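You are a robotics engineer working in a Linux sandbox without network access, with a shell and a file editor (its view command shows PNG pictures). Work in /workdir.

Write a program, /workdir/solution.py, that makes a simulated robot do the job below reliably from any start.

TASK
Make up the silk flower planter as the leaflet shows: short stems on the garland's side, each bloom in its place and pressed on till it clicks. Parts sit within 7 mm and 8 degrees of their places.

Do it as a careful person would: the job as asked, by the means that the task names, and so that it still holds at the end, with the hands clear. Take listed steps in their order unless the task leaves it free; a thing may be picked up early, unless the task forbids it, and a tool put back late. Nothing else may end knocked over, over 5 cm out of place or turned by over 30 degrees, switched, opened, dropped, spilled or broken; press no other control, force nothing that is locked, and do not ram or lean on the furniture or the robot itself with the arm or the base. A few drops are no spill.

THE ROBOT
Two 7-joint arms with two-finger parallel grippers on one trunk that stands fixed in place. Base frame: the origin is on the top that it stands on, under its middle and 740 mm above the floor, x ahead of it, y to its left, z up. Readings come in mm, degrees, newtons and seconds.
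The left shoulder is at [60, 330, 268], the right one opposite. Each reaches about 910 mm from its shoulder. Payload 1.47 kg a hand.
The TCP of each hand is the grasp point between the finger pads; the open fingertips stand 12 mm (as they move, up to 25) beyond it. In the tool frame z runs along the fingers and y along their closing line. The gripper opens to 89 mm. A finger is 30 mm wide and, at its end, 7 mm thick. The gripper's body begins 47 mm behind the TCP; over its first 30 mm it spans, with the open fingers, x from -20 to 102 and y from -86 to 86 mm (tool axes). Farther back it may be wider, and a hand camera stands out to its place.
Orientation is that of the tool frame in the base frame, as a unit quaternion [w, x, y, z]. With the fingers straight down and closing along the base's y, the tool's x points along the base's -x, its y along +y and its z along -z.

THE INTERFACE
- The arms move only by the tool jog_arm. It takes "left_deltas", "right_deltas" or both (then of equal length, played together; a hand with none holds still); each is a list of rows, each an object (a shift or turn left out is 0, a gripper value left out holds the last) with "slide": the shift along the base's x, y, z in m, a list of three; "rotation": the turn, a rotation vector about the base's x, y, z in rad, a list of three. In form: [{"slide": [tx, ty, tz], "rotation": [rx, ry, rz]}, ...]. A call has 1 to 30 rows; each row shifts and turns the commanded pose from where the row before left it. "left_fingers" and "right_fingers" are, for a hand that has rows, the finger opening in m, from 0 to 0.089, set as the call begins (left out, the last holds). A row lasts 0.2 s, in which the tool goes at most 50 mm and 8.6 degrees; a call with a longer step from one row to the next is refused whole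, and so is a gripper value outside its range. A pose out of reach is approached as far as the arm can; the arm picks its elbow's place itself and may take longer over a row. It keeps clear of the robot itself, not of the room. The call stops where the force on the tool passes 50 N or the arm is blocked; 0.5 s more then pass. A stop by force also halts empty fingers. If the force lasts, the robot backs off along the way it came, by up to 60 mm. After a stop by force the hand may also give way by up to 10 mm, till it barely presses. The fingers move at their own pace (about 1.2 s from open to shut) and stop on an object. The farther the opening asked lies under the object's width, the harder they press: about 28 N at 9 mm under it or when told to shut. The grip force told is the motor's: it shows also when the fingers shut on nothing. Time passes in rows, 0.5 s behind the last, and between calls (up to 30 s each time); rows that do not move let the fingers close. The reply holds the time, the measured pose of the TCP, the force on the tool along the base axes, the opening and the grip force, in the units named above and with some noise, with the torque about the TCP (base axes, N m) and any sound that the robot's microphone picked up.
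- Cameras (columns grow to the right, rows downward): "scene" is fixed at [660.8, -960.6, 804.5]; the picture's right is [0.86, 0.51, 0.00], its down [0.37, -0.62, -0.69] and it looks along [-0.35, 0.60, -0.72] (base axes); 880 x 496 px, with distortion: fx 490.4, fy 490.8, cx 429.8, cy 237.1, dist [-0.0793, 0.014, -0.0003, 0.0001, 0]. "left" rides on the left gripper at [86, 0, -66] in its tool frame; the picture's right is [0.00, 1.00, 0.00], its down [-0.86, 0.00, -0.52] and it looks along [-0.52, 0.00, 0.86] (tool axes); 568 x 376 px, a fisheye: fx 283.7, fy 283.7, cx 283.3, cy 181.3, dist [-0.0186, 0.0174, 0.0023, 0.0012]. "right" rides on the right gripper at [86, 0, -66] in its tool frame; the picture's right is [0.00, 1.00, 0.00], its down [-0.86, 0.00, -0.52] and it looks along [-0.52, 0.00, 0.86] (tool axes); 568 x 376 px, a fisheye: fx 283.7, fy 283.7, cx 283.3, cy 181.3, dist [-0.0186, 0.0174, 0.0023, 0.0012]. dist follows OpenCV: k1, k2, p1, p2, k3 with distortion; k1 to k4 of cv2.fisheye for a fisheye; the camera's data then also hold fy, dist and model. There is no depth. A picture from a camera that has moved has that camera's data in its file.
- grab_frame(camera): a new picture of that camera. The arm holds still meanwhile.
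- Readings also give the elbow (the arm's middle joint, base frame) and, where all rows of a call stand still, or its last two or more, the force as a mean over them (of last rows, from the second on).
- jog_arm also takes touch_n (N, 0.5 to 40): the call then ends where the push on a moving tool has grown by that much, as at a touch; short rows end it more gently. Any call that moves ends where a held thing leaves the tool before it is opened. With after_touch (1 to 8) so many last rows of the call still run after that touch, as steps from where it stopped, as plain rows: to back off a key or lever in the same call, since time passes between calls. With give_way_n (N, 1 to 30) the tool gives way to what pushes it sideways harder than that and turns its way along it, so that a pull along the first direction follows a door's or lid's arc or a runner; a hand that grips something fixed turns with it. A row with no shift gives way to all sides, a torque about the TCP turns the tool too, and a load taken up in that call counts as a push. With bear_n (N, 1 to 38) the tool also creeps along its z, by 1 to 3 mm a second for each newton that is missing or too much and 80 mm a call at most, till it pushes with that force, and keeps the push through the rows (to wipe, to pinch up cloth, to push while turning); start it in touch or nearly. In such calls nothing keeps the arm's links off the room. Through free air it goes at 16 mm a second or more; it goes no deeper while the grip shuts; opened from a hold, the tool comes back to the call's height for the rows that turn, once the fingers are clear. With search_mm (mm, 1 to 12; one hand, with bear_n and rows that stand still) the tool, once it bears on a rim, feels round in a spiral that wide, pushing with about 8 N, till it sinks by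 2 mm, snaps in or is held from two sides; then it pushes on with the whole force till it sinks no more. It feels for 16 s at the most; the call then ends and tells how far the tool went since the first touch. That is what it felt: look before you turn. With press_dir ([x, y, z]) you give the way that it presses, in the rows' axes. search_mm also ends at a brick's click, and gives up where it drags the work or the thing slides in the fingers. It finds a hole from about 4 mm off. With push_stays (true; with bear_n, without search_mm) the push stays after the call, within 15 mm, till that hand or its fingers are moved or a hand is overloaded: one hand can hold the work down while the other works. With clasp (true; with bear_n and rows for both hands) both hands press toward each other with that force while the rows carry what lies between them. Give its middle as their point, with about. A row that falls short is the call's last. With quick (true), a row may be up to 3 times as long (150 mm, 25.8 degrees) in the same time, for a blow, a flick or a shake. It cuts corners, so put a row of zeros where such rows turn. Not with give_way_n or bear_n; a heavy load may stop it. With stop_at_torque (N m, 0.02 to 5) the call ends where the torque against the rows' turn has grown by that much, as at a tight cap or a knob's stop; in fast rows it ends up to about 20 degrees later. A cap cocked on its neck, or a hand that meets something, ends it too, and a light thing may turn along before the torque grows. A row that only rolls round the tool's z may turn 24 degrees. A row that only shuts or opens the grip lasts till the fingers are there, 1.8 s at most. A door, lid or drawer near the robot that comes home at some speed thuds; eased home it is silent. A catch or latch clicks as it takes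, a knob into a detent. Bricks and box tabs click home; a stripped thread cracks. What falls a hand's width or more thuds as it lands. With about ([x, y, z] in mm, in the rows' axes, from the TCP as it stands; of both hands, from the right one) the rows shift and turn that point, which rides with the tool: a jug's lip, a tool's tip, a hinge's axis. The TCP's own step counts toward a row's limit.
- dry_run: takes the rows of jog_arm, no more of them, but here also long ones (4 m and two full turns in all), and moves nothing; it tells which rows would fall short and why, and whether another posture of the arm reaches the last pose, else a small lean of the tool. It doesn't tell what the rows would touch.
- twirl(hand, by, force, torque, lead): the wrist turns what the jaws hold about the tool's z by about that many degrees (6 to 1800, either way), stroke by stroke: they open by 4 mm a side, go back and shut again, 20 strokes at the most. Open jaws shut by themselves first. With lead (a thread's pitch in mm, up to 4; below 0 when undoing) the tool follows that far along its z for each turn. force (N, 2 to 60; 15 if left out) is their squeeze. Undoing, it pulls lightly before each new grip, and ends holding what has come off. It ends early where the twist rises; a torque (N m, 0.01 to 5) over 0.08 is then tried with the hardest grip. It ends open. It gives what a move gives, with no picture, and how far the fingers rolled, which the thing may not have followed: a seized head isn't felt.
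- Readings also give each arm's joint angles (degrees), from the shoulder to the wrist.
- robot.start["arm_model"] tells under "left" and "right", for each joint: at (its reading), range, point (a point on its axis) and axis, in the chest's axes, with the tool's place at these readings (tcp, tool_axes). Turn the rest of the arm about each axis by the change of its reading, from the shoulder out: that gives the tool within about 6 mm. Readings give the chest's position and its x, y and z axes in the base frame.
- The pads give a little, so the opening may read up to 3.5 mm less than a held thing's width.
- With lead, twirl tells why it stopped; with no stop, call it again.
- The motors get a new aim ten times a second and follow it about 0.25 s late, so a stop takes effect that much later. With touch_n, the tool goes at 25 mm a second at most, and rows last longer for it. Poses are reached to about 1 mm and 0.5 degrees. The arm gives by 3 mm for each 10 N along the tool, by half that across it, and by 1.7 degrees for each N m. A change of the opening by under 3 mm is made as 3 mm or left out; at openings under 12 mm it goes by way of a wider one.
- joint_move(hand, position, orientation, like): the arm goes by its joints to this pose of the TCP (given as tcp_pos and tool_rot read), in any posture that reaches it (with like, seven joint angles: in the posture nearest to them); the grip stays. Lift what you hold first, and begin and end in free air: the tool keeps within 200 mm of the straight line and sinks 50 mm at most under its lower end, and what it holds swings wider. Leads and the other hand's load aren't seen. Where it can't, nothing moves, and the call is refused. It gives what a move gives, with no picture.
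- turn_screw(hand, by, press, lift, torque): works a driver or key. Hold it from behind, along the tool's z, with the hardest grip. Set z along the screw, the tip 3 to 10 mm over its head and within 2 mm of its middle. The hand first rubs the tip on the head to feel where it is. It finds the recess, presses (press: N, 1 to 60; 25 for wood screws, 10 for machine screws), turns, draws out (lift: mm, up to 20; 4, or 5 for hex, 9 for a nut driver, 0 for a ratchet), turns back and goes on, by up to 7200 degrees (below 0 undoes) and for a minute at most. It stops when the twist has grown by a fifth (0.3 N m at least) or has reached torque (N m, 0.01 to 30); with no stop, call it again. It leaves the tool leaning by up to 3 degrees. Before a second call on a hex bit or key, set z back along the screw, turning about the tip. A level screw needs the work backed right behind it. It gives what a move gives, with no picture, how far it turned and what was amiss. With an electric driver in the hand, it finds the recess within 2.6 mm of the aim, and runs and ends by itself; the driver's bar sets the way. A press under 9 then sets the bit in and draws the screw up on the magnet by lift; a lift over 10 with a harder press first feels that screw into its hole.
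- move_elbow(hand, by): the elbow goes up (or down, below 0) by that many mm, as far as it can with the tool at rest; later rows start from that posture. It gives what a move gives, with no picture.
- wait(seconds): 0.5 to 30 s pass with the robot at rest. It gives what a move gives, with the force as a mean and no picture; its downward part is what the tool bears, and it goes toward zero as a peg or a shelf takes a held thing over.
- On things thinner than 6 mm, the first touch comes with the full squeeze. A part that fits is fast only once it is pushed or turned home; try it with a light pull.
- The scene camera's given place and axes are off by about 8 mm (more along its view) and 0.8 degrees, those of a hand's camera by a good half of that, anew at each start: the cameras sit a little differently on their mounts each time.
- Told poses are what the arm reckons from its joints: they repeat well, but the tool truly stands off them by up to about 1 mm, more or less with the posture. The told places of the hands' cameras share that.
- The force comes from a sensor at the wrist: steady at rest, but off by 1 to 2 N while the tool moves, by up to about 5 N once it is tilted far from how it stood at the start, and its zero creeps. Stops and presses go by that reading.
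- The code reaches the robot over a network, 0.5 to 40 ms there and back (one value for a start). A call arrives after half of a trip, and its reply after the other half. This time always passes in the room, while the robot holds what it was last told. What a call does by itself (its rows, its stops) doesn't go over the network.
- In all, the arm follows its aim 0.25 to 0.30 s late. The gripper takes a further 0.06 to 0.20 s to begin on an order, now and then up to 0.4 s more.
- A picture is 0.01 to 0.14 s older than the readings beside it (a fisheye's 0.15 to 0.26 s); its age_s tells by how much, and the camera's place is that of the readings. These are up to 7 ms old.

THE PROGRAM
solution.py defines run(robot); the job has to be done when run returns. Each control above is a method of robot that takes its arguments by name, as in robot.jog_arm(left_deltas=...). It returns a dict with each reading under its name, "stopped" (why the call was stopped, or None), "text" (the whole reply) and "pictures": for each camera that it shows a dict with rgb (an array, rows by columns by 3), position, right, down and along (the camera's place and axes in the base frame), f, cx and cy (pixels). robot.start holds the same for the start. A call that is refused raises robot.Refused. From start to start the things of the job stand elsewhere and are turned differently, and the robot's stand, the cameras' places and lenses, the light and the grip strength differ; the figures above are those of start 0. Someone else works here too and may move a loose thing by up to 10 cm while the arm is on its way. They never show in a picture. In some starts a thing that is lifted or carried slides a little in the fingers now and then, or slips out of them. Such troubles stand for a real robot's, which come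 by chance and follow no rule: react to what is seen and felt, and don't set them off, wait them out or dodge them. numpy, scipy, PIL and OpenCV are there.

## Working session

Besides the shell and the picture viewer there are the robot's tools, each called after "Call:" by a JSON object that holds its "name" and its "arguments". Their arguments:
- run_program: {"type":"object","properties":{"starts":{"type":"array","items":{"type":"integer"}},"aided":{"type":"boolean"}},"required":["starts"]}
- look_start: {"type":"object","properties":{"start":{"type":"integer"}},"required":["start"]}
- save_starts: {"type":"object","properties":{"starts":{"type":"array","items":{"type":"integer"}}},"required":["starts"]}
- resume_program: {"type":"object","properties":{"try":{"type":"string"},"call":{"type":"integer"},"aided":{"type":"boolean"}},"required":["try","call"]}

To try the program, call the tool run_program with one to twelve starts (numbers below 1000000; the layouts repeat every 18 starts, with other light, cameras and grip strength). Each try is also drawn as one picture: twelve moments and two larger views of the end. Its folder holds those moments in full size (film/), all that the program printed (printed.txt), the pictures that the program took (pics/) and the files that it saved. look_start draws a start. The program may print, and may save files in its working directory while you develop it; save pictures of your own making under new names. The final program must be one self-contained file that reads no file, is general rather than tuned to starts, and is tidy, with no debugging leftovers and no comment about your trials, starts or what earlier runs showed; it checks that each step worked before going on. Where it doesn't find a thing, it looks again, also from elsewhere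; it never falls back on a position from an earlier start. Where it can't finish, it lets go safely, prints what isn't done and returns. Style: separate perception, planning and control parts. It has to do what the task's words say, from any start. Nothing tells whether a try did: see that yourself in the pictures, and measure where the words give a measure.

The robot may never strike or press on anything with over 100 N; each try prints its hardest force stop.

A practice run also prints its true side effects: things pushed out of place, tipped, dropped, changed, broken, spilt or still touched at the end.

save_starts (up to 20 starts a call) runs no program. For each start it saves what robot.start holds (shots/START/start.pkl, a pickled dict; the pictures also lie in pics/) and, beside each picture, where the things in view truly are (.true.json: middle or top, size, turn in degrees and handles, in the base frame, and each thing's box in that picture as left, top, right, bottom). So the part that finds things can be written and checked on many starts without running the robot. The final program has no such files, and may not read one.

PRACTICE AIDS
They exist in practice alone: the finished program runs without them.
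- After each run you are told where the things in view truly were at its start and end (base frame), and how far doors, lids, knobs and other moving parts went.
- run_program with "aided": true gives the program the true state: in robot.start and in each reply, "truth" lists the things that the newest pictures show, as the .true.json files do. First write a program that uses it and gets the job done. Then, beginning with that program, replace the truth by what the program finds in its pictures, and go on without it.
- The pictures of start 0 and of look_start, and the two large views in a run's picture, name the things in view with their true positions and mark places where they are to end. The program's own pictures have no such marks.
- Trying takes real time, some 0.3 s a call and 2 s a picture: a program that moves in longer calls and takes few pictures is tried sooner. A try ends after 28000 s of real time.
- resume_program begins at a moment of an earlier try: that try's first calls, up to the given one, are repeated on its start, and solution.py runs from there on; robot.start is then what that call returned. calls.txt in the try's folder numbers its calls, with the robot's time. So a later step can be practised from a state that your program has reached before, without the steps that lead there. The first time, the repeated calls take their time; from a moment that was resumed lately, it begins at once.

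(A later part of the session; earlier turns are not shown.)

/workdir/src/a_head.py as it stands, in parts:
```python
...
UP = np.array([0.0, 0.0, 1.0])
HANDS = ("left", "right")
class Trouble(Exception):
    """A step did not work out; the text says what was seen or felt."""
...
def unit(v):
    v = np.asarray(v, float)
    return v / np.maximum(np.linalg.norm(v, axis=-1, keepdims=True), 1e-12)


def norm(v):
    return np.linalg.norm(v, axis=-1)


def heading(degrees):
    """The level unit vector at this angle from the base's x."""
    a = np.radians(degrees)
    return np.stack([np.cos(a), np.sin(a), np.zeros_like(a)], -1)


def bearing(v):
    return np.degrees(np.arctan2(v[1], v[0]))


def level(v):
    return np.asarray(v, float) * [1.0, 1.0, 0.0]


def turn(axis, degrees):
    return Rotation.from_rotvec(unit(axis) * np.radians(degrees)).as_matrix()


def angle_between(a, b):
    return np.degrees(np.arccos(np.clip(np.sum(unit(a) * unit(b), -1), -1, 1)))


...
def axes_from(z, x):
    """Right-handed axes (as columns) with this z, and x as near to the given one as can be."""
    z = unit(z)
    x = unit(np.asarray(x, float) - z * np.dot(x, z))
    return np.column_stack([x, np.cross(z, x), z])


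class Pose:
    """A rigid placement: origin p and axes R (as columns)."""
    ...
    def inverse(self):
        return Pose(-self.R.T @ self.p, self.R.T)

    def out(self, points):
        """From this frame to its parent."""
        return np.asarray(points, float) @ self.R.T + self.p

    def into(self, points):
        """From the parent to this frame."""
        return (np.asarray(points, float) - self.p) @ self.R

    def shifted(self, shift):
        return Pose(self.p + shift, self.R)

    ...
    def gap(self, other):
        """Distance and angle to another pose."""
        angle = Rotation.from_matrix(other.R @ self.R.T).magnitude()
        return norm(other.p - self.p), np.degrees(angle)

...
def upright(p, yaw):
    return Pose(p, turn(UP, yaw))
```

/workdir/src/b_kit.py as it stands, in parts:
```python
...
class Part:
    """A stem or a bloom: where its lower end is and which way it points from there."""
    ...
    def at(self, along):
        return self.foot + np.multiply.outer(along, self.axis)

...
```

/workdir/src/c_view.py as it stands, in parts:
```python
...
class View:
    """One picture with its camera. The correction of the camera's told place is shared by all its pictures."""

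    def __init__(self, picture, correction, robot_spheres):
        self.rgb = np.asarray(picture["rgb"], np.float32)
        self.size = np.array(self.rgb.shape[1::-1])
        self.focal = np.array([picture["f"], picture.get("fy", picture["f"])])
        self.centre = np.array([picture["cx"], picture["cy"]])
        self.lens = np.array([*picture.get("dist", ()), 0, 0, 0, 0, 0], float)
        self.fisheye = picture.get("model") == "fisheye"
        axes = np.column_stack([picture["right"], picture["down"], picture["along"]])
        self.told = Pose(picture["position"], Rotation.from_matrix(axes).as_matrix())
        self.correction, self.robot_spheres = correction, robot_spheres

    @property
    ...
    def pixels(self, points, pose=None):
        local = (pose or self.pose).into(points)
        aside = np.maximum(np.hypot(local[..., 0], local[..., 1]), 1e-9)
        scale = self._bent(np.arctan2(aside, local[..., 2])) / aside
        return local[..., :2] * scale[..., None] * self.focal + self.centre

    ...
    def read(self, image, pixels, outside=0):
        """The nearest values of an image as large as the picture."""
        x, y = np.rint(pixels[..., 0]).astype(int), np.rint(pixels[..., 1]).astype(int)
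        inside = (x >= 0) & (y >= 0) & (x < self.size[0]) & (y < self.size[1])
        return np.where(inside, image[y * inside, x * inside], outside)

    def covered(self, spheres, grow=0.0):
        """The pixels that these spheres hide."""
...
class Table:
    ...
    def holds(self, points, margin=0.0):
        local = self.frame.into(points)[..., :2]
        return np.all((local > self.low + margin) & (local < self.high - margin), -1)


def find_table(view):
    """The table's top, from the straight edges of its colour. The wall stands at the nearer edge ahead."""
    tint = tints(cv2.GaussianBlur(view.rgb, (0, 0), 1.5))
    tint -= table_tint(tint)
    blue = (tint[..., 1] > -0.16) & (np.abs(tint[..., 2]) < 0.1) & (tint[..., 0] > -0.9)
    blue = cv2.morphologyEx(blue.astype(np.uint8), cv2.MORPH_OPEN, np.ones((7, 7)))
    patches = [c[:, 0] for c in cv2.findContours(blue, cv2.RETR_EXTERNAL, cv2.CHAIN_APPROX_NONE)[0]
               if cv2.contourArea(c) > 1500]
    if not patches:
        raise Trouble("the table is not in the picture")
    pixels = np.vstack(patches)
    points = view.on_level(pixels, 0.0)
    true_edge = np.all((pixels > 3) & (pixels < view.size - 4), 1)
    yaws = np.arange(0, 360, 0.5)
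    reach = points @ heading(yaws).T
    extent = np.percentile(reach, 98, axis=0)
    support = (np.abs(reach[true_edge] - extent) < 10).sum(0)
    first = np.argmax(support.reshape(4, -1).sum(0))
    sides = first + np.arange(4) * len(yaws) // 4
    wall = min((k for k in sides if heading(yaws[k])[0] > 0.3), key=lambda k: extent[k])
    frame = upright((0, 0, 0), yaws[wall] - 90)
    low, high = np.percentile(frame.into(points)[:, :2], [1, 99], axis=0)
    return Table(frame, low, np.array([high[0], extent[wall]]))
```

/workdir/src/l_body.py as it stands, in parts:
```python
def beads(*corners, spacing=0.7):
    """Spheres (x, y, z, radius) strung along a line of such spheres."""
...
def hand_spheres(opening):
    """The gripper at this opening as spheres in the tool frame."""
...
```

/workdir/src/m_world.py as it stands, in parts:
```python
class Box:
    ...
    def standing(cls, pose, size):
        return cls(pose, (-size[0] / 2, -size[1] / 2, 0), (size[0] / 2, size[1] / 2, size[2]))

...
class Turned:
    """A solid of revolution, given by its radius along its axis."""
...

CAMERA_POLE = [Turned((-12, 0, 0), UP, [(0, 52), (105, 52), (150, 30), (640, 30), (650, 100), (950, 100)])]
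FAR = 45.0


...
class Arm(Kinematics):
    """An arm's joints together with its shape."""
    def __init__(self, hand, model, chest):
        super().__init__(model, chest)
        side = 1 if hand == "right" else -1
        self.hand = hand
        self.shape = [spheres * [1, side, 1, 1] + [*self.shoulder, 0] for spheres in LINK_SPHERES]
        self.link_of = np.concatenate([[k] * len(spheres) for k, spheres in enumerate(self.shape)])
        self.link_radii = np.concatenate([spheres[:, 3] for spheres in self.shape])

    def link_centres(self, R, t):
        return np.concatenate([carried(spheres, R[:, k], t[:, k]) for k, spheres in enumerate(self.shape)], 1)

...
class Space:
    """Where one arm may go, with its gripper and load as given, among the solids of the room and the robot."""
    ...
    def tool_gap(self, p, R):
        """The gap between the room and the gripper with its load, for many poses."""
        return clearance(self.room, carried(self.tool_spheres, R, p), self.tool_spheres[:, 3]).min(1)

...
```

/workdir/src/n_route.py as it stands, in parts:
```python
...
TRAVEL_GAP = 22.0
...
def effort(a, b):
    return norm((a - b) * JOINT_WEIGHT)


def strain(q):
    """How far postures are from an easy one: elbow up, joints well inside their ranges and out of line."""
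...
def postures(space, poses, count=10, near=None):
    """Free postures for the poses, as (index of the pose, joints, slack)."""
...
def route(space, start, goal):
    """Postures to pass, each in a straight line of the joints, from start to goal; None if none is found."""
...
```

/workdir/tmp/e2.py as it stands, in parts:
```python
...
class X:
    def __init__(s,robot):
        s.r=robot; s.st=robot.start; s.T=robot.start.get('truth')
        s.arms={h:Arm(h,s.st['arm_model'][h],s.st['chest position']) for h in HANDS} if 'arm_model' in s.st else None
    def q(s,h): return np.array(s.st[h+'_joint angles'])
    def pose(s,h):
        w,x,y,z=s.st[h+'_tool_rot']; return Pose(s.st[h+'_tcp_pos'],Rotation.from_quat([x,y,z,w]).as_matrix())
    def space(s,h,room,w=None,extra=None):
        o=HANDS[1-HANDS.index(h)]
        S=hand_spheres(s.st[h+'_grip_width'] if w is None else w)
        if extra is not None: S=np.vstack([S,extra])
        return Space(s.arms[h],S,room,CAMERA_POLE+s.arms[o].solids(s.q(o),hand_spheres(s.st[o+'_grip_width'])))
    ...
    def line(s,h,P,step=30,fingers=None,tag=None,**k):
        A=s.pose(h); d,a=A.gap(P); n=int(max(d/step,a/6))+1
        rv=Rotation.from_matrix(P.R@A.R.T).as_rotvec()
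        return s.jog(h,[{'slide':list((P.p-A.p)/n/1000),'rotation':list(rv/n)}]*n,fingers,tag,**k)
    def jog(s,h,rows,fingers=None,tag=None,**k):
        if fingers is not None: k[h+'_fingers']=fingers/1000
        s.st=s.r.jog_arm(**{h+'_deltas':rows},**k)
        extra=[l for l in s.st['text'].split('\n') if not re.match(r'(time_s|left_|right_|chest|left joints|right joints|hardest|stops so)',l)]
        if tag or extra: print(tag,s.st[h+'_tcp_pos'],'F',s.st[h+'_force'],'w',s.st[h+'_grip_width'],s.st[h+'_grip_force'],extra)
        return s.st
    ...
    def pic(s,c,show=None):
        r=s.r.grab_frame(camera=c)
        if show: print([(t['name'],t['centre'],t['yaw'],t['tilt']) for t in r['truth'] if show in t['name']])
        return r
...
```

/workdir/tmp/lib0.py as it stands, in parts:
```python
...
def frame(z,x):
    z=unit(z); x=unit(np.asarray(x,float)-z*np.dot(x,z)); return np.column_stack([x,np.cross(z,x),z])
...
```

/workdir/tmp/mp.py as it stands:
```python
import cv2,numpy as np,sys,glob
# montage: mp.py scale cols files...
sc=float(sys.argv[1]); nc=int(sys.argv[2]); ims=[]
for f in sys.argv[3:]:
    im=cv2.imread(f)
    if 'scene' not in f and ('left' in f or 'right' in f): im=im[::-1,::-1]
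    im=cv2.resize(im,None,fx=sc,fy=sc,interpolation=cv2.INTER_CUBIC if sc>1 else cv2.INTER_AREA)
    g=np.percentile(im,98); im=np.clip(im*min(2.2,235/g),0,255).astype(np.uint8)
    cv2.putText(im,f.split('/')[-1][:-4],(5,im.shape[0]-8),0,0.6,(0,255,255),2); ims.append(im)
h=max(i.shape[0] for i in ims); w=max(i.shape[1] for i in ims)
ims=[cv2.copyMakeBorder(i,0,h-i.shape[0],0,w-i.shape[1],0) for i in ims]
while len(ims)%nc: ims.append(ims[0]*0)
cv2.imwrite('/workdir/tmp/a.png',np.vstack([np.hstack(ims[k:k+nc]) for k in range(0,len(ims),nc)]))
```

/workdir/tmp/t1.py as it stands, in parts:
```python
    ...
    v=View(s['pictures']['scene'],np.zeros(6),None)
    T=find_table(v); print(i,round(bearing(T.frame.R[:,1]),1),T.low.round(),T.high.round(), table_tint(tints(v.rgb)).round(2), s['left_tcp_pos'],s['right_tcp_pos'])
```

```bash
cd /workdir; cat > src/r_rig.py <<'EOF'
# ======================================================================================
# Control
# ======================================================================================

WIDE_OPEN = 88.0


def other(hand):
    return HANDS[1 - HANDS.index(hand)]


class Rig:
    """The robot's readings, cameras and plain moves."""

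    def __init__(self, robot):
        self.robot, self.state = robot, robot.start
        self.arms = {hand: Arm(hand, self.state["arm_model"][hand], self.state["chest position"]) for hand in HANDS}
        self.corrections = {camera: np.zeros(6) for camera in ("scene", *HANDS)}
        self.loads = dict.fromkeys(HANDS)

    def joints(self, hand):
        return np.array(self.state[hand + "_joint angles"], float)

    def pose(self, hand):
        return Pose(self.state[hand + "_tcp_pos"], Rotation.from_quat(np.roll(self.state[hand + "_tool_rot"], -1)).as_matrix())

    def opening(self, hand):
        return float(np.clip(self.state[hand + "_grip_width"], 0, 89))

    def heard(self, sound):
        return any(sound in line for line in self.state["text"].splitlines() if "heard" in line)

    def tool_spheres(self, hand):
        load = self.loads[hand]
        return np.vstack([hand_spheres(self.opening(hand))] + ([load.spheres()] if load else []))

    def solids(self, hand):
        return self.arms[hand].solids(self.joints(hand), self.tool_spheres(hand))

    def space(self, hand, room, tool_spheres=None):
        tool_spheres = self.tool_spheres(hand) if tool_spheres is None else tool_spheres
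        return Space(self.arms[hand], tool_spheres, room, CAMERA_POLE + self.solids(other(hand)))

    def rest(self, hand, seconds=0.5):
        """Let things settle; returns the mean force on the tool."""
        self.state = self.robot.wait(seconds=seconds)
        return np.array(self.state[hand + "_force"], float)

    def photo(self, camera):
        self.rest(HANDS[0])
        picture = self.robot.grab_frame(camera=camera)["pictures"][camera]
        spheres = [POLE_SPHERES]
        for hand in HANDS:
            *links, _ = self.solids(hand)
            gripper = hand_spheres(self.opening(hand))
            spheres += [np.column_stack([balls.centres, balls.radii + 6]) for balls in links]
            spheres += [np.column_stack([self.pose(hand).out(gripper[:, :3]), gripper[:, 3] + 1]), self.arms[hand].flange]
        return View(picture, self.corrections[camera], np.vstack(spheres))

    def travel(self, space, goal):
        """Go by the joints to a posture, round whatever is in the way."""
        hand = space.arm.hand
        path = route(space, self.joints(hand), goal)
        if path is None:
            raise Trouble(f"the {hand} arm finds no free way")
        for corner in path:
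            start = self.joints(hand)
            for q in np.linspace(start, corner, int(effort(start, corner) / 60) + 2)[1:]:
                pose = space.arm.pose(q)
                try:
                    self.state = self.robot.joint_move(
                        hand=hand, position=pose.p.tolist(), like=q.tolist(),
                        orientation=np.roll(Rotation.from_matrix(pose.R).as_quat(), 1).tolist())
                except self.robot.Refused as refusal:
                    raise Trouble(f"the {hand} arm refused a move: {refusal}")
                if self.state["stopped"]:
                    raise Trouble(f"the {hand} arm was stopped on its way: {self.state['stopped']}")

    def jog(self, hand, rows, **options):
        self.state = self.robot.jog_arm(**{hand + "_deltas": rows}, **options)
        return self.state["stopped"]

    def glide(self, hand, goal, step=25.0, touch=None, **options):
        """Go in a straight line; returns why the move was cut short, if it was."""
        start = self.pose(hand)
        distance, angle = start.gap(goal)
        count = min(int(max(distance / step, angle / 6)) + 1, 30)
        spin = Rotation.from_matrix(goal.R @ start.R.T).as_rotvec()
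        row = {"slide": ((goal.p - start.p) / count / 1000).tolist(), "rotation": (spin / count).tolist()}
        return self.jog(hand, [row] * count, **options, **({"touch_n": touch} if touch else {}))

    def shift(self, hand, by, **options):
        return self.glide(hand, self.pose(hand).shifted(by), **options)

    def fingers(self, hand, opening):
        self.jog(hand, [{"slide": [0, 0, 0]}], **{hand + "_fingers": opening / 1000})
        return self.opening(hand)


EOF
cat > src/o_look.py <<'EOF'
HAND_EYE = Pose((86, 0, -66), axes_from((-0.517, 0, 0.856), (0, 1, 0)))


def looking(target, distance, slant, yaw):
    """The tool pose whose camera looks at the target toward this yaw, slanted from straight down."""
    along = heading(yaw) * np.sin(np.radians(slant)) - UP * np.cos(np.radians(slant))
    camera = Pose(target - distance * along, axes_from(along, heading(yaw + 90)))
    return camera * HAND_EYE.inverse()


def best_posture(space, here, poses, costs=None, gap=TRAVEL_GAP):
    """The easiest free posture for one of the poses, as (index, joints); None if there is none."""
    costs = np.zeros(len(poses)) if costs is None else np.asarray(costs, float)
    gaps = space.tool_gap(np.array([pose.p for pose in poses]), np.array([pose.R for pose in poses]))
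    free = [k for k in np.argsort(costs, kind="stable") if gaps[k] > gap]
    for first in range(0, len(free), 24):
        batch = np.array(free[first:first + 24])
        index, q, slack = postures(space, [poses[k] for k in batch], max(8, 96 // len(batch)), here)
        if len(q):
            best = np.argmin(costs[batch[index]] + strain(q) + 0.3 * effort(q, here) - np.minimum(slack, 15))
            return batch[index[best]], q[best]
    return None


def parking(space, here, work):
    """A posture with the hand raised and turned away from where the work goes on."""
    foot = level(space.arm.shoulder)
    poses = [looking(foot + radius * heading(yaw) + 380 * UP, 100, 31, yaw + twist)
             for yaw in range(0, 360, 20) for radius in (330, 400) for twist in (0, 180)]
    index, q, slack = postures(space, poses, 4, here)
    free = space.slack(q, TRAVEL_GAP) > 0
    if not free.any():
        raise Trouble(f"the {space.arm.hand} arm finds no place to wait")
    index, q = index[free], q[free]
    links = space.arm.link_centres(*space.arm.links(q))[:, space.arm.link_of >= 2]
    nearest = norm(level(links - work)).min(1)
    away = np.array([angle_between(level(poses[k].p - foot), level(work - foot)) for k in index])
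    return q[np.argmin(strain(q) + 0.15 * effort(q, here) - 0.5 * np.minimum(nearest, 250) - np.minimum(away, 120))]


class Coverage:
    """Which spots have been seen steeply from how many places, and where a camera would add most."""
    WANTED = 4

    def __init__(self, spots):
        self.spots, self.eyes, self.counts = spots, [], np.zeros(len(spots))

    def _steep(self, eye):
        return angle_between(eye - self.spots, UP) < 50

    def add(self, view):
        seen = view.read(~view.hidden, view.pixels(self.spots), False)
        self.counts += seen & self._steep(view.pose.p)
        self.eyes.append(view.pose.p)

    def gain(self, tool, sample):
        """The worth of a picture from this tool pose; the sample is any picture of that hand."""
        camera = tool * HAND_EYE
        if any(norm(camera.p - eye) < 130 for eye in self.eyes):
            return 0.0
        seen = sample.read(~sample.hidden, sample.pixels(self.spots, camera), False) & self._steep(camera.p)
        return (seen * np.maximum(self.WANTED - self.counts, 0)).sum()

    def candidates(self):
        eyes = np.unique(np.round(level(self.spots) / 130), axis=0) * 130 + 425 * UP
        return [looking(eye, 0, 18, yaw) for eye in eyes for yaw in range(0, 360, 45)]


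EOF
python - <<'EOF'
import re
p='/workdir/src/m_world.py'; s=open(p).read()
s=s.replace('''CAMERA_POLE = [''','''class Unexplored:
    """All that might stand on the table before it has been looked at. Nothing tall stands at the arms' feet."""

    def __init__(self, table, feet):
        self.table, self.feet = table, level(feet)
        self.bounds = np.array([-2000, -2000, 0]), np.array([2000, 2000, 275])

    def distance(self, points):
        top = np.interp(cdist(level(points), self.feet).min(1), (170, 260), (150, 275))
        return np.where(self.table.holds(points, -40), points[:, 2] - top, FAR)


def furniture(table, doubt):
    """The table and the wall, whose place is in doubt by so much."""
    return [Box(table.frame, (-2000, -2000, -300), (2000, 2000, 0)),
            Box(table.frame, (-2000, table.high[1] - doubt, -300), (2000, 2000, 1500))]


CAMERA_POLE = [''')
s=s.replace('''FAR = 45.0
''','''POLE_SPHERES = np.vstack([beads((-12, 0, 10, 62), (-12, 0, 100, 58)), beads((-12, 0, 140, 36), (-12, 0, 650, 36))])
FAR = 45.0
''')
s=s.replace('''        self.link_radii = np.concatenate([spheres[:, 3] for spheres in self.shape])
''','''        self.link_radii = np.concatenate([spheres[:, 3] for spheres in self.shape])
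        self.flange = np.array([[*(level(self.shoulder) + 45 * heading(yaw)), 28] for yaw in range(0, 360, 30)])
''')
open(p,'w').write(s)
p='/workdir/src/c_view.py'; s=open(p).read()
s=s.replace('''        self.correction, self.robot_spheres = correction, robot_spheres
''','''        self.correction = correction
        self.hidden = self.covered(robot_spheres)
''')
s=s.replace('''(tint[..., 0] > -0.9)
''','''(tint[..., 0] > -0.9) & ~view.hidden
''')
open(p,'w').write(s)
EOF
cat > tmp/col1.py <<'EOF'
import pickle,time
def tpart(t):
    ax=heading(t['yaw'])*np.sin(np.radians(t['tilt']))+UP*np.cos(np.radians(t['tilt']))
    kind=t['name'].split()[0]; p=Part(kind,np.zeros(3),ax); c=np.array(t['centre'],float)
    if p.is_stem and t['tilt']>45: c=c+5.5*unit(UP-ax*ax[2])
    p.foot=c-ax*p.length/2; return p
def troom(T):
    room=[]
    for t in T:
        c=np.array(t['centre'],float); n=t['name']
        if 'leaflet' in n:
            P=upright(level(c),t['yaw']); room.append(Box(P*Pose((0,-96,0),turn([1,0,0],-27)),(-212,-2,0),(212,120,299)))
        elif n.endswith('stem') or n=='silk bloom':
            p=tpart(t); room.append(Turned(p.foot,p.axis,p.outline))
        else: room.append(Box.standing(upright(level(c),t['yaw']),t['size']))
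    return room
class Spy:
    def __init__(s,r): s.r=r; s.start=r.start; s.Refused=r.Refused; s.T={}; s.add(r.start); s.last=None
    def add(s,d):
        for t in d.get('truth',[]): s.T[(t['name'],tuple(np.round(np.array(t['centre'])/1)))]=t
    def __getattr__(s,n):
        def f(**k):
            d=getattr(s.r,n)(**k)
            if n=='grab_frame': s.add(d); s.last=d['pictures'][k['camera']]
            if n=='joint_move':
                dv=np.abs(np.array(d[k['hand']+'_joint angles'])-k['like']).max()
                if dv>4: print('dev',round(dv),np.round(k['like']))
            return d
        return f
def run(robot):
    robot=Spy(robot); rig=Rig(robot); log=[]
    def photo(c,tag):
        v=rig.photo(c); log.append(dict(cam=c,tag=tag,pic=robot.last,state={k:x for k,x in rig.state.items() if k not in('pictures','truth')},hidden=np.packbits(v.hidden))); return v
    try:
        v=photo('scene','scene'); table=find_table(v)
        print(bearing(table.frame.R[:,1]),table.low,table.high)
        room=furniture(table,45)+[Unexplored(table,[a.shoulder for a in rig.arms.values()])]
        middle=table.frame.out([*((table.low+table.high)/2),0])
        near,far=sorted(HANDS,key=lambda h:norm(level(rig.arms[h].shoulder)-middle))
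        for h in HANDS:
            z=rig.pose(h).p[2]
            if z<325: rig.shift(h,(325-z)*UP)
        g=np.stack(np.meshgrid(np.arange(table.low[0],table.high[0],40),np.arange(table.low[1]+20,table.high[1]-150,40),[0]),-1).reshape(-1,3)
        g=table.frame.out(g); g=g[(g[:,0]>-30)&(norm(g-level(rig.arms[near].shoulder))<780)]
        cov=Coverage(g); cands=cov.candidates()
        def park(h,room):
            sp=rig.space(h,room); rig.travel(sp,parking(sp,rig.joints(h),middle)); print('parked',h,rig.pose(h).p,rig.joints(h))
        def sweep(h,n):
            sample=photo(h,'survey'); cov.add(sample)
            for k in range(n):
                t=time.time()
                gains=np.array([cov.gain(P,sample) for P in cands]); ok=np.flatnonzero(gains>25)
                if not len(ok): break
                sp=rig.space(h,room); r=best_posture(sp,rig.joints(h),[cands[i] for i in ok],-200*gains[ok]/gains.max())
                if r is None: break
                t1=time.time()-t
                rig.travel(sp,r[1]); cov.add(photo(h,'survey')); print(h,'gain',gains[ok[r[0]]],gains.max(),table.frame.into(cov.eyes[-1]).round(),np.bincount(cov.counts.astype(int)),rig.joints(h),round(t1,1),round(time.time()-t,1))
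        def orbit(h,target,dist,slant,yaws,tag,spread=(0,-20,20,-40,40)):
            room2=furniture(table,45)+troom(robot.T.values())
            for y in yaws:
                sp=rig.space(h,room2); c=[(looking(target,dist+dd,slant+ds,y+d),abs(d)+abs(ds)+dd/2) for d in spread for ds in (0,-12,12) for dd in (0,50)]
                r=best_posture(sp,rig.joints(h),*zip(*c))
                if r is None: print('no view',h,tag,y); continue
                rig.travel(sp,r[1]); photo(h,tag); print(tag,h,y,c[r[0]][1],rig.joints(h))
        def lift(h):
            z=rig.pose(h).p[2]
            if z<325: rig.shift(h,(325-z)*UP)
        H=lambda n:[t for t in robot.T.values() if n in t['name']]
        sweep_far_first=False
        park(far,room); sweep(near,9)
        hc=np.array(H('holder')[0]['centre'])+31*UP; hy=H('holder')[0]['yaw']
        orbit(near,hc,210,20,[hy+90,hy+210,hy+330],'calib')
        P=H('planter')[0] if 'leaflet' not in H('planter')[0]['name'] else H('garland')[0]
        orbit(near,np.array(P['centre'],float),220,48,[P['yaw']+90,P['yaw']-90],'garland')
        rng=np.random.default_rng(1)
        for name in ('long stem','silk bloom'):
            ts=sorted(H(name),key=lambda t:-t['tilt'] if name=='silk bloom' else t['tilt']); t=ts[0]; p=tpart(t)
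            c=p.at(70) if p.is_stem else p.middle
            y=t['yaw'] if p.is_stem and t['tilt']>20 else bearing(c-rig.arms[near].shoulder)
            orbit(near,c,200,30,[y+60,y-60],'close '+name)
        room2=furniture(table,45)+troom(robot.T.values())
        park(near,room2); sweep(far,3)
        orbit(far,hc,210,20,[hy+90,hy+210,hy+330],'calib',spread=(0,-20,20,-40,40,-60,60))
    except Trouble as e: print('TROUBLE',e)
    for l in log: l['pic']=dict(l['pic']); l['pic']['rgb']=cv2.imencode('.png',l['pic']['rgb'])[1]
    pickle.dump(dict(log=log,truth=list(robot.T.values()),model=robot.start['arm_model']),open('data.pkl','wb'))
EOF
./build.sh src/a_head.py src/b_kit.py src/c_view.py src/k_kin.py src/l_body.py src/m_world.py src/n_route.py src/o_look.py src/r_rig.py tmp/col1.py
```

```text
(no output)
```

Call:
{"name": "run_program", "arguments": {"starts": [0,7], "aided": true}}

```text
start 0: the program ran to its end; ended at 152 s after 109 calls; force stops 0; side effects: none; picture: runs/014_start0/film.png
truly, at the start (base frame, mm): garland planter middle [323.0, -425.0, 26.0], turned -132.0 degrees; stem holder middle [441.0, -217.0, 31.0], turned 149.0 degrees; short stem middle [164.0, -197.0, 12.0], turned -41.0 degrees; long stem middle [217.0, 60.0, 11.0], turned -24.0 degrees; short stem middle [182.0, -128.0, 66.0], turned -45.0 degrees; long stem middle [61.0, -202.0, 11.0], turned -40.0 degrees; short stem middle [269.0, -274.0, 12.0], turned -155.0 degrees; long stem middle [311.0, -34.0, 11.0], turned -87.0 degrees; silk bloom middle [551.0, -592.0, 20.0], turned -121.0 degrees; silk bloom middle [494.0, -547.0, 20.0], turned 102.0 degrees; silk bloom middle [702.0, -412.0, 20.0], turned -176.0 degrees; silk bloom middle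 [631.0, -378.0, 20.0], turned -142.0 degrees; silk bloom middle [531.0, -377.0, 30.0], turned -38.0 degrees; silk bloom middle [663.0, -575.0, 20.0], turned -35.0 degrees; planter leaflet middle [550.0, -11.0, 133.0], turned -45.0 degrees; stem block middle [202.0, -103.0, 18.0], turned -45.0 degrees
truly, at the end (base frame, mm): garland planter middle [323.0, -425.0, 26.0], turned -132.0 degrees; stem holder middle [441.0, -217.0, 31.0], turned 149.0 degrees; short stem middle [164.0, -197.0, 12.0], turned -41.0 degrees; long stem middle [217.0, 60.0, 11.0], turned -24.0 degrees; short stem middle [182.0, -128.0, 66.0], turned -45.0 degrees; long stem middle [61.0, -202.0, 11.0], turned -40.0 degrees; short stem middle [269.0, -274.0, 12.0], turned -155.0 degrees; long stem middle [311.0, -34.0, 11.0], turned -87.0 degrees; silk bloom middle [551.0, -592.0, 20.0], turned -121.0 degrees; silk bloom middle [494.0, -547.0, 20.0], turned 102.0 degrees; silk bloom middle [702.0, -412.0, 20.0], turned -176.0 degrees; silk bloom middle [631.0, -378.0, 20.0], turned -142.0 degrees; silk bloom middle [531.0, -377.0, 30.0], turned -38.0 degrees; silk bloom middle [663.0, -575.0, 20.0], turned -35.0 degrees; planter leaflet middle [550.0, -11.0, 133.0], turned -45.0 degrees; stem block middle [202.0, -103.0, 18.0], turned -45.0 degrees
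 121.7  -0.4  69.4 -40.8] 0.1 3.4
right gain 304.0 311.0 [ 91.  93. 425.] [ 41  28  65 105  87 112  21] [  61.2  -18.    -1.4  116.2   10.8   88.8 -121. ] 0.1 4.8
right gain 260.0 260.0 [641.  93. 425.] [ 32  20  42  94  88 124  38  21] [ -25.     3.3    3.3   94.5   12.3   87.2 -112.9] 0.1 5.9
dev 5 [ 19.  -7.   6. 107.   4.  77. -43.]
right gain 201.0 215.0 [ 92. 277. 426.] [ 30  19  20  69 102  80  99  36   4] [ 60.3 -17.7  10.6 119.5  -2.7  66.2  26.4] 0.1 7.0
dev 19 [-29.  -0.   0.  99. -13.  85. 107.]
right gain 143.0 152.0 [ 734. -182.  425.] [ 28  10  20  42  90  84 113  38  30   4] [-1.020e+01 -1.000e-01 -1.870e+01  9.860e+01 -1.270e+01  8.530e+01
  1.075e+02] 0.1 6.7
right gain 123.0 151.0 [ 91. -91. 425.] [28  9 20 37 67 84 83 74 31 23  3] [ 85.1 -53.7  -7.4 139.5   7.   96.2 -98.4] 0.1 9.2
calib right 239.0 0.0 [  7.7 -15.5   5.4 143.9  13.5  44.8 -55.1]
dev 6 [  21.   -3.   -8.  128.    6.   65. -149.]
calib right 359.0 20.0 [  15.6   -3.6   -2.4  128.2    6.8   64.6 -148.9]
dev 6 [ 17.  -7.  -0. 133.  -3.  58. -29.]
dev 5 [ 19. -11.   2. 138. -13.  52.  91.]
calib right 479.0 0.0 [ 14.7 -11.3   6.8 138.4 -12.4  51.9  90. ]
garland right -42.0 12.0 [   9.5  -51.6  -26.2  168.9  -27.4   58.3 -132. ]
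garland right -222.0 0.0 [-22.6  -4.9  -4.  136.9   4.5  64.4  12.8]
dev 5 [ 25.  -3.  -3. 137.   3.  54. -66.]
dev 28 [  73.   -1.   -1.  138.    1.   44. -145.]
close long stem right 36.0 0.0 [  45.5   -1.6   26.2  137.8    2.    44.7 -145.7]
dev 20 [ 64.   2.   7. 134.   0.  43. -25.]
close long stem right -84.0 0.0 [ 44.6   2.1  26.8 134.4  -0.6  42.8 -24.2]
close silk bloom right 31.925091433568895 0.0 [-14.9  22.2 -15.7 106.3   6.2  52.8 114.8]
close silk bloom right -88.0749085664311 0.0 [ -31.7   21.9    5.2  105.8   -1.1   53.  -118. ]
dev 6 [-66.  -6.   3. 112.  -1.  74. -59.]
parked right [   8.2 -620.7  399.5] [-96.7 -33.3  -2.2 118.7  -1.2  94.5   1.4]
left gain 115.0 115.0 [-92.  92. 426.] [26  8 20 24 61 71 91 60 61 23 14] [  66.7  -53.     2.5  139.    14.4   98.6 -110.2] 0.1 9.7
left gain 100.0 104.0 [184.   0. 426.] [26  8 19 23 49 61 57 62 57 60 23 14] [  65.2    4.3    2.    93.2   12.    87.8 -113.8] 0.1 4.7
left gain 94.0 94.0 [460.  92. 425.] [26  5 20 13 50 42 66 46 52 54 50 21 14] [ 56.7  19.6  -2.2  76.4   8.4  73.5 -36.9] 0.2 3.8
calib left 239.0 0.0 [ 58.5  51.2   0.4  48.8 -10.3  85.4 118.9]
calib left 359.0 12.0 [  56.3   39.2    1.1   70.1   -1.3   70.4 -123.4]
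calib left 479.0 0.0 [58.  33.  -4.2 82.9  4.4 53.2 -8.6]

start 7: the program ran to its end; ended at 112 s after 83 calls; force stops 0; side effects: none; picture: runs/014_start7/film.png
truly, at the start (base frame, mm): garland planter middle [339.0, 269.0, 26.0], turned -135.0 degrees; stem holder middle [381.0, 45.0, 31.0], turned -132.0 degrees; short stem middle [393.0, 519.0, 12.0], turned -85.0 degrees; long stem middle [466.0, 232.0, 11.0], turned 43.0 degrees; short stem middle [676.0, 281.0, 12.0], turned -69.0 degrees; long stem middle [404.0, 197.0, 11.0], turned 51.0 degrees; short stem middle [293.0, 370.0, 12.0], turned -146.0 degrees; long stem middle [472.0, 569.0, 11.0], turned 59.0 degrees; silk bloom middle [80.0, 158.0, 20.0], turned 125.0 degrees; silk bloom middle [211.0, 128.0, 30.0], turned -156.0 degrees; silk bloom middle [45.0, 86.0, 20.0], turned -74.0 degrees; silk bloom middle [164.0, 223.0, 20.0], turned -49.0 degrees; silk bloom middle [247.0, 287.0, 20.0], turned 76.0 degrees; silk bloom middle [148.0, -79.0, 20.0], turned -141.0 degrees; stem block middle [534.0, 435.0, 18.0], turned -135.0 degrees; planter leaflet middle [634.0, 45.0, 133.0], turned -141.0 degrees
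truly, at the end (base frame, mm): garland planter middle [339.0, 269.0, 26.0], turned -135.0 degrees; stem holder middle [381.0, 45.0, 31.0], turned -132.0 degrees; short stem middle [393.0, 519.0, 12.0], turned -85.0 degrees; long stem middle [466.0, 232.0, 11.0], turned 43.0 degrees; short stem middle [676.0, 281.0, 12.0], turned -69.0 degrees; long stem middle [404.0, 197.0, 11.0], turned 51.0 degrees; short stem middle [293.0, 370.0, 12.0], turned -146.0 degrees; silk bloom middle [80.0, 158.0, 20.0], turned 125.0 degrees; silk bloom middle [211.0, 128.0, 30.0], turned -156.0 degrees; silk bloom middle [45.0, 86.0, 20.0], turned -74.0 degrees; silk bloom middle [164.0, 223.0, 20.0], turned -49.0 degrees; silk bloom middle [247.0, 287.0, 20.0], turned 76.0 degrees; silk bloom middle [148.0, -79.0, 20.0], turned -141.0 degrees
-45.50000000000001 [-1146.55912684  -275.49774727] [281.16722365 563.26296196]
dev 72 [ -50.  -69.   -4.  104.   -1.  103. -112.]
dev 6 [-100.  -57.  -13.  107.   18.  110. -114.]
parked right [ -88.  -586.7  399.2] [-105.6  -33.4   -9.2  118.4   -5.    94.9    6.1]
left gain 1125.0 1125.0 [-370.  181.  426.] [ 79 222 152] [ 23.1 -41.8   1.4 137.3   5.8  72.4 -21.9] 0.1 6.5
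left gain 833.0 833.0 [-184.   -2.  426.] [ 47 111 211  84] [  54.6  -38.9   -6.1  131.     6.3   96.3 -129.5] 0.1 4.8
left gain 597.0 597.0 [-461.   89.  426.] [ 43  66  99 175  70] [  6.2 -47.4  -6.4 139.4   4.6  78.2 -44. ] 0.1 4.1
left gain 408.0 408.0 [-92.  92. 425.] [ 38  47  78 112 133  45] [  64.3  -18.2   -4.   116.5   10.2   88.4 -120.3] 0.1 5.3
left gain 311.0 317.0 [-828.   86.  426.] [ 31  16  66  93 146  77  24] [-14.1   4.8  -8.1  96.4   6.   66.6 -24.1] 0.1 8.3
dev 17 [ 29.  -2.  -2. 102.  -2.  77.  48.]
left gain 218.0 218.0 [-186.  183.  426.] [ 31  12  51  71 114 137  37] [ 67.4  -8.7   6.9 107.4 -10.5  87.9 120. ] 0.1 6.9
dev 13 [ 25.  -3.   1. 101.   1.  88.   3.]
dev 4 [ -17.    3.   -5.   94.   12.   87. -113.]
left gain 172.0 172.0 [-644.   87.  426.] [ 30   8  18  65  90 141  92   9] [ -12.6    3.5   -9.5   94.2   12.5   87.3 -113.1] 0.1 7.9
dev 15 [ 23.  -2.  -5. 102.   5.  76. -50.]
left gain 131.0 154.0 [-188.  366.  426.] [ 28   5  14  50  70 113 104  68   1] [ 54.6  -6.7   1.9 109.5  -2.5  64.4  12.2] 0.1 6.2
left gain 99.0 133.0 [-278.   90.  426.] [ 28   5  14  41  56 101  67 101  40] [ 58.9 -33.3   6.9 128.3  -8.4  89.1 109.9] 0.1 4.5
calib left -42.0 40.0 [ 45.8   2.   -1.  121.9  -7.4  65.1 146.6]
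dev 4 [ 47.   0.  -2. 125.  -4.  60.  45.]
dev 7 [ 49.  -1.  -4. 128.  -1.  54. -57.]
calib left 78.0 12.0 [ 42.1  -1.5   2.7 127.6  -1.1  54.3 -56.5]
calib left 198.0 0.0 [ 35.5  -7.6  10.1 135.6 -11.7  47.5  71.1]
garland left -45.0 12.0 [ -6.1 -44.5  12.4 167.7  15.   53.3 129.3]
garland left -225.0 0.0 [ 19.8  -5.5   2.  137.6  -6.9  63.5 -19.1]
close long stem left 103.0 0.0 [ 18.9  -1.5  -1.6 138.2   1.3  42.8 -60.3]
close long stem left -17.0 40.0 [  20.3   -4.3   -3.3  141.1    0.7   43.9 -140.4]
close silk bloom left -23.392739636975065 12.0 [  77.   -51.9   -8.5  173.     3.6   67.3 -132.9]
close silk bloom left -143.39273963697508 12.0 [ 64.3 -59.6  36.6 171.9  20.7  70.7 111.2]
parked left [-166.3  139.7  398.9] [108.8 -36.   19.5 118.2  11.3  96.2 -14. ]
TROUBLE the right arm refused a move: it found no way there; nothing moved
```

```bash
cd /workdir; ls runs/014_start0/pics | wc -l; python tmp/mp.py 0.7 5 $(ls runs/014_start0/pics/*_{left,right}.png | sort | tail -n +3)
```

```text
60
```

View /workdir/tmp/a.png

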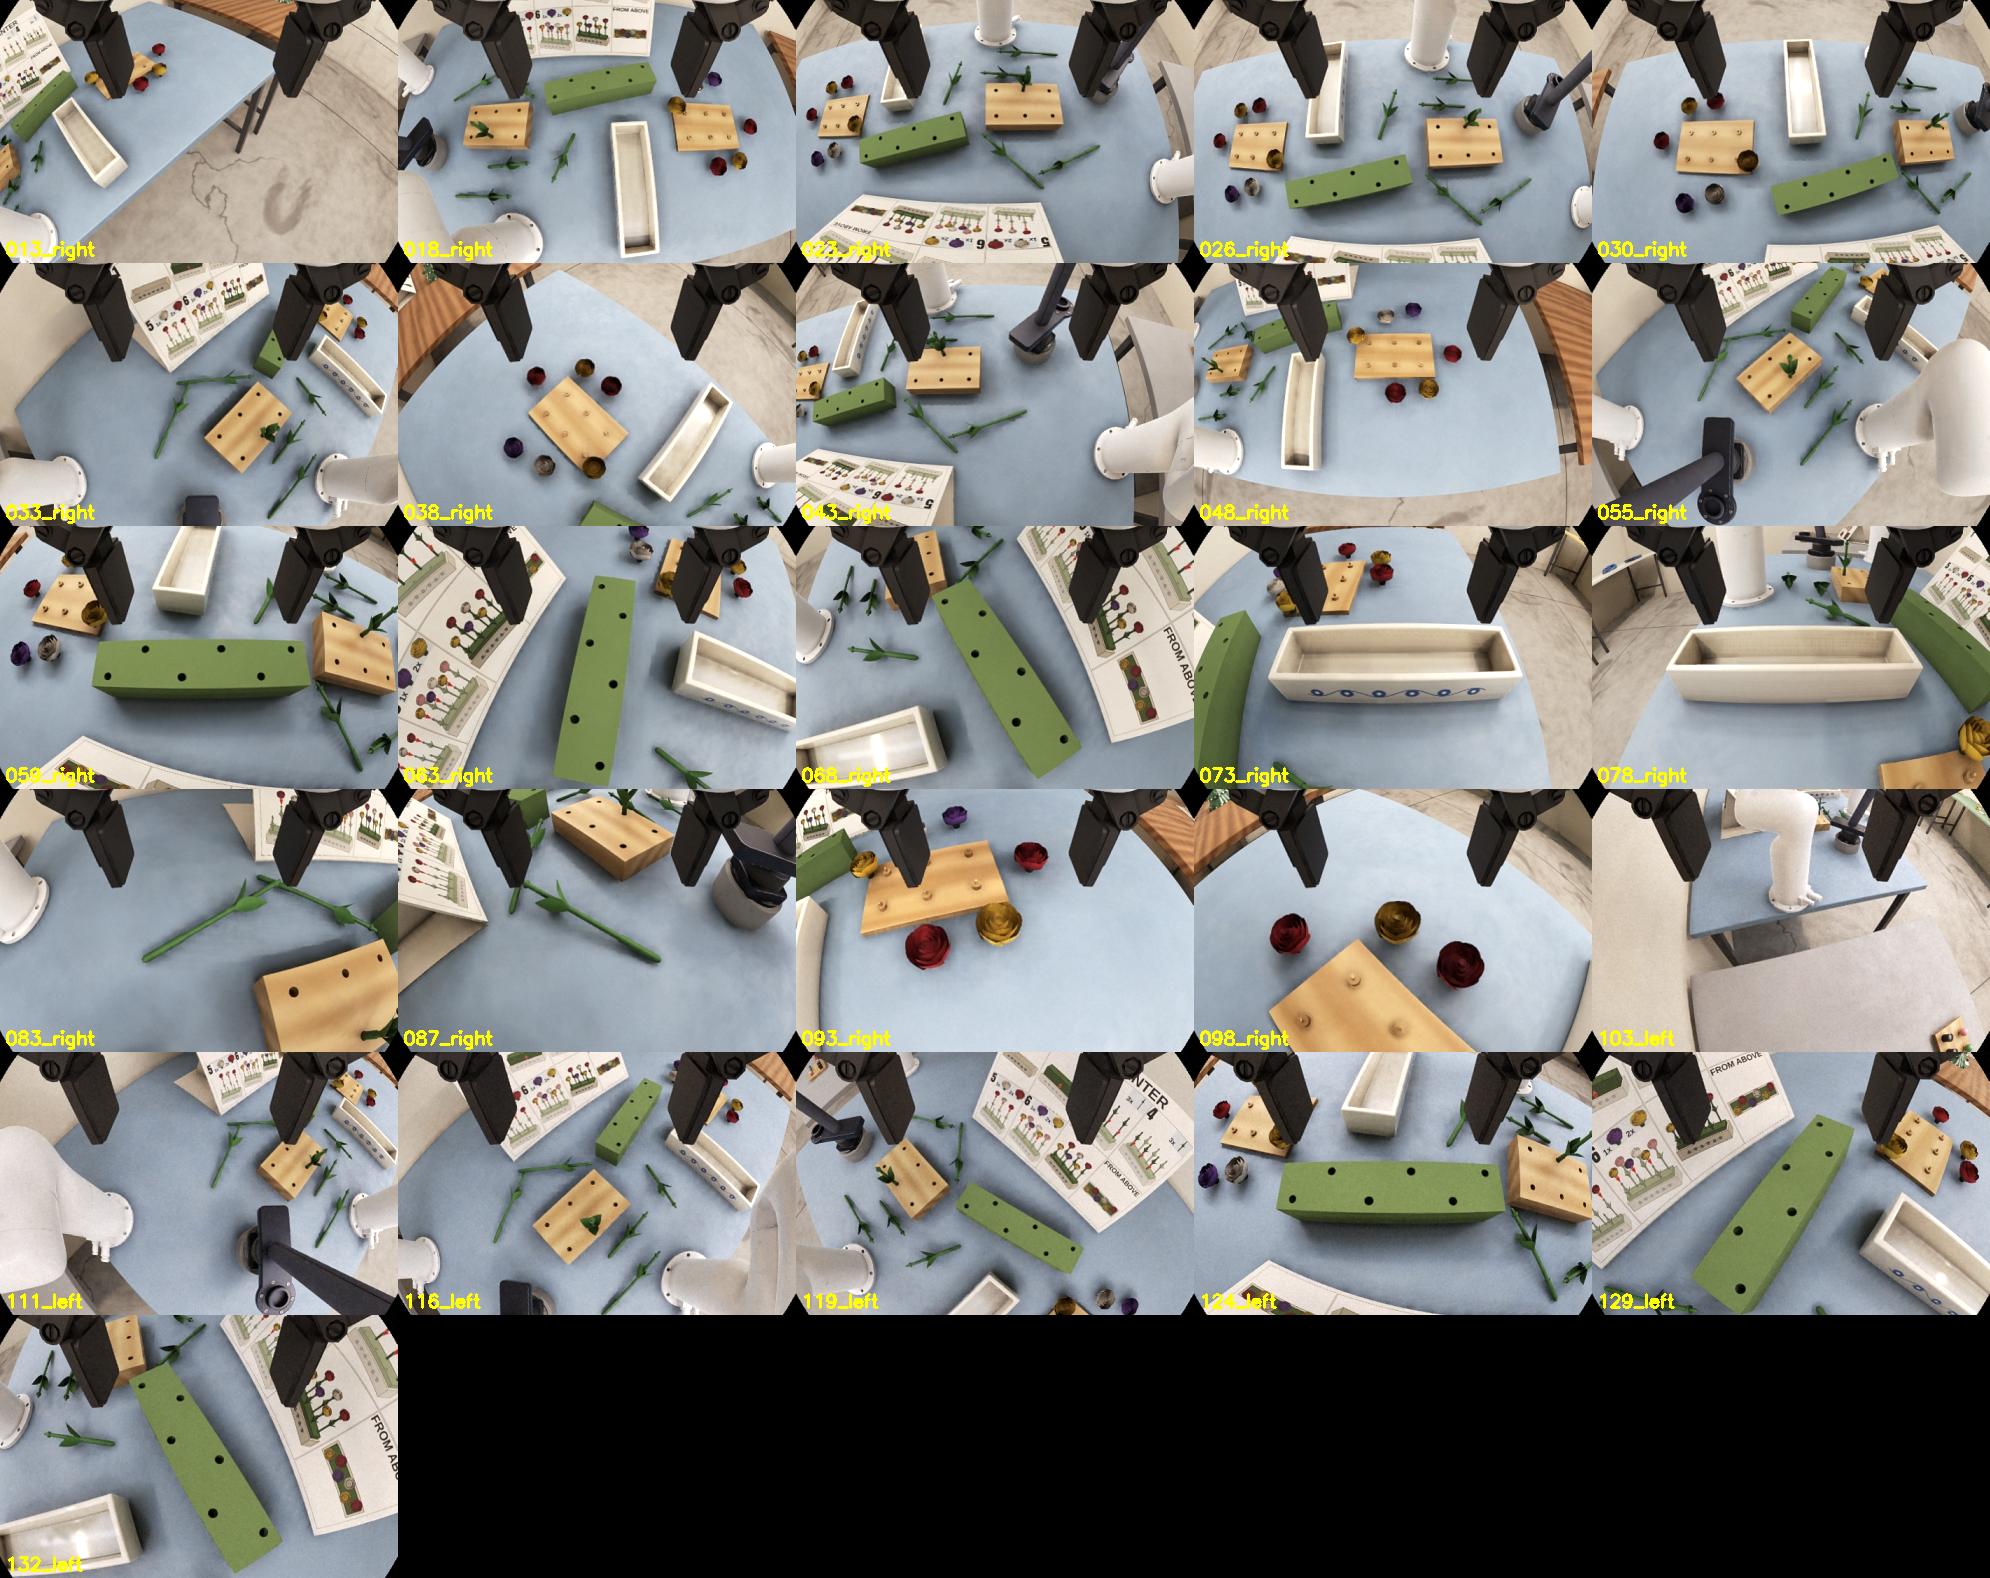

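```bash
cd /workdir; cat > tmp/dev.py <<'EOF'
import sys,pickle,glob,time,os
SRC=sorted(glob.glob('/workdir/src/*.py'))
for f in SRC: exec(compile(open(f).read(),f,'exec'))
np.set_printoptions(suppress=True,precision=2,linewidth=200)
class Fake:
    def __init__(s,model,state): s.start=dict(state,arm_model=model)
    def wait(s,seconds): return s.state
    def grab_frame(s,camera): return {'pictures':{camera:s.pic}}
def load(path):
    D=pickle.load(open(path if path.endswith('.pkl') else path+'/data.pkl','rb')); fk=Fake(D['model'],D['log'][0]['state']); rig=Rig(fk); V=[]
    for l in D['log']:
        fk.state=l['state']; fk.pic=dict(l['pic']); fk.pic['rgb']=cv2.imdecode(l['pic']['rgb'],1)
        v=rig.photo(l['cam']); v.tag=l['tag']; v.cam=l['cam']; v.tool=rig.pose(l['cam']) if l['cam'] in HANDS else None; V.append(v)
    return rig,V,D['truth']
def mont(ims,nc,sc=1,path='/workdir/tmp/a.png'):
    ims=[cv2.resize(np.clip(i,0,255).astype(np.uint8),None,fx=sc,fy=sc,interpolation=cv2.INTER_AREA if sc<1 else cv2.INTER_CUBIC) for i in ims]
    ims=[i if i.ndim==3 else np.dstack([i]*3) for i in ims]
    h=max(i.shape[0] for i in ims); w=max(i.shape[1] for i in ims)
    ims=[cv2.copyMakeBorder(i,0,h-i.shape[0],0,w-i.shape[1],0) for i in ims]
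    while len(ims)%nc: ims.append(ims[0]*0)
    cv2.imwrite(path,np.vstack([np.hstack(ims[k:k+nc]) for k in range(0,len(ims),nc)])[:,:,::-1])
def tpart(t):
    ax=heading(t['yaw'])*np.sin(np.radians(t['tilt']))+UP*np.cos(np.radians(t['tilt']))
    kind=t['name'].split()[0]; p=Part(kind,np.zeros(3),ax); c=np.array(t['centre'],float)
    if p.is_stem and t['tilt']>45: c=c+5.5*unit(UP-ax*ax[2])
    p.foot=c-ax*p.length/2; return p
EOF
cat > tmp/t2.py <<'EOF'
exec(open('/workdir/tmp/dev.py').read())
t=time.time(); rig,V,T=load('runs/014_start0'); print(time.time()-t,len(V))
ims=[]
for k in (0,2,4,8,10,15,17,21,22):
    v=V[k]; im=v.rgb.copy()*1.3; e=v.hidden^ndimage.binary_erosion(v.hidden); im[e]=[255,0,0]; ims.append(im[:376,:568] if k else cv2.resize(im,(568,320)))
mont(ims,3,1.1)
EOF
python tmp/t2.py
```

```text
0.9360918998718262 27
```

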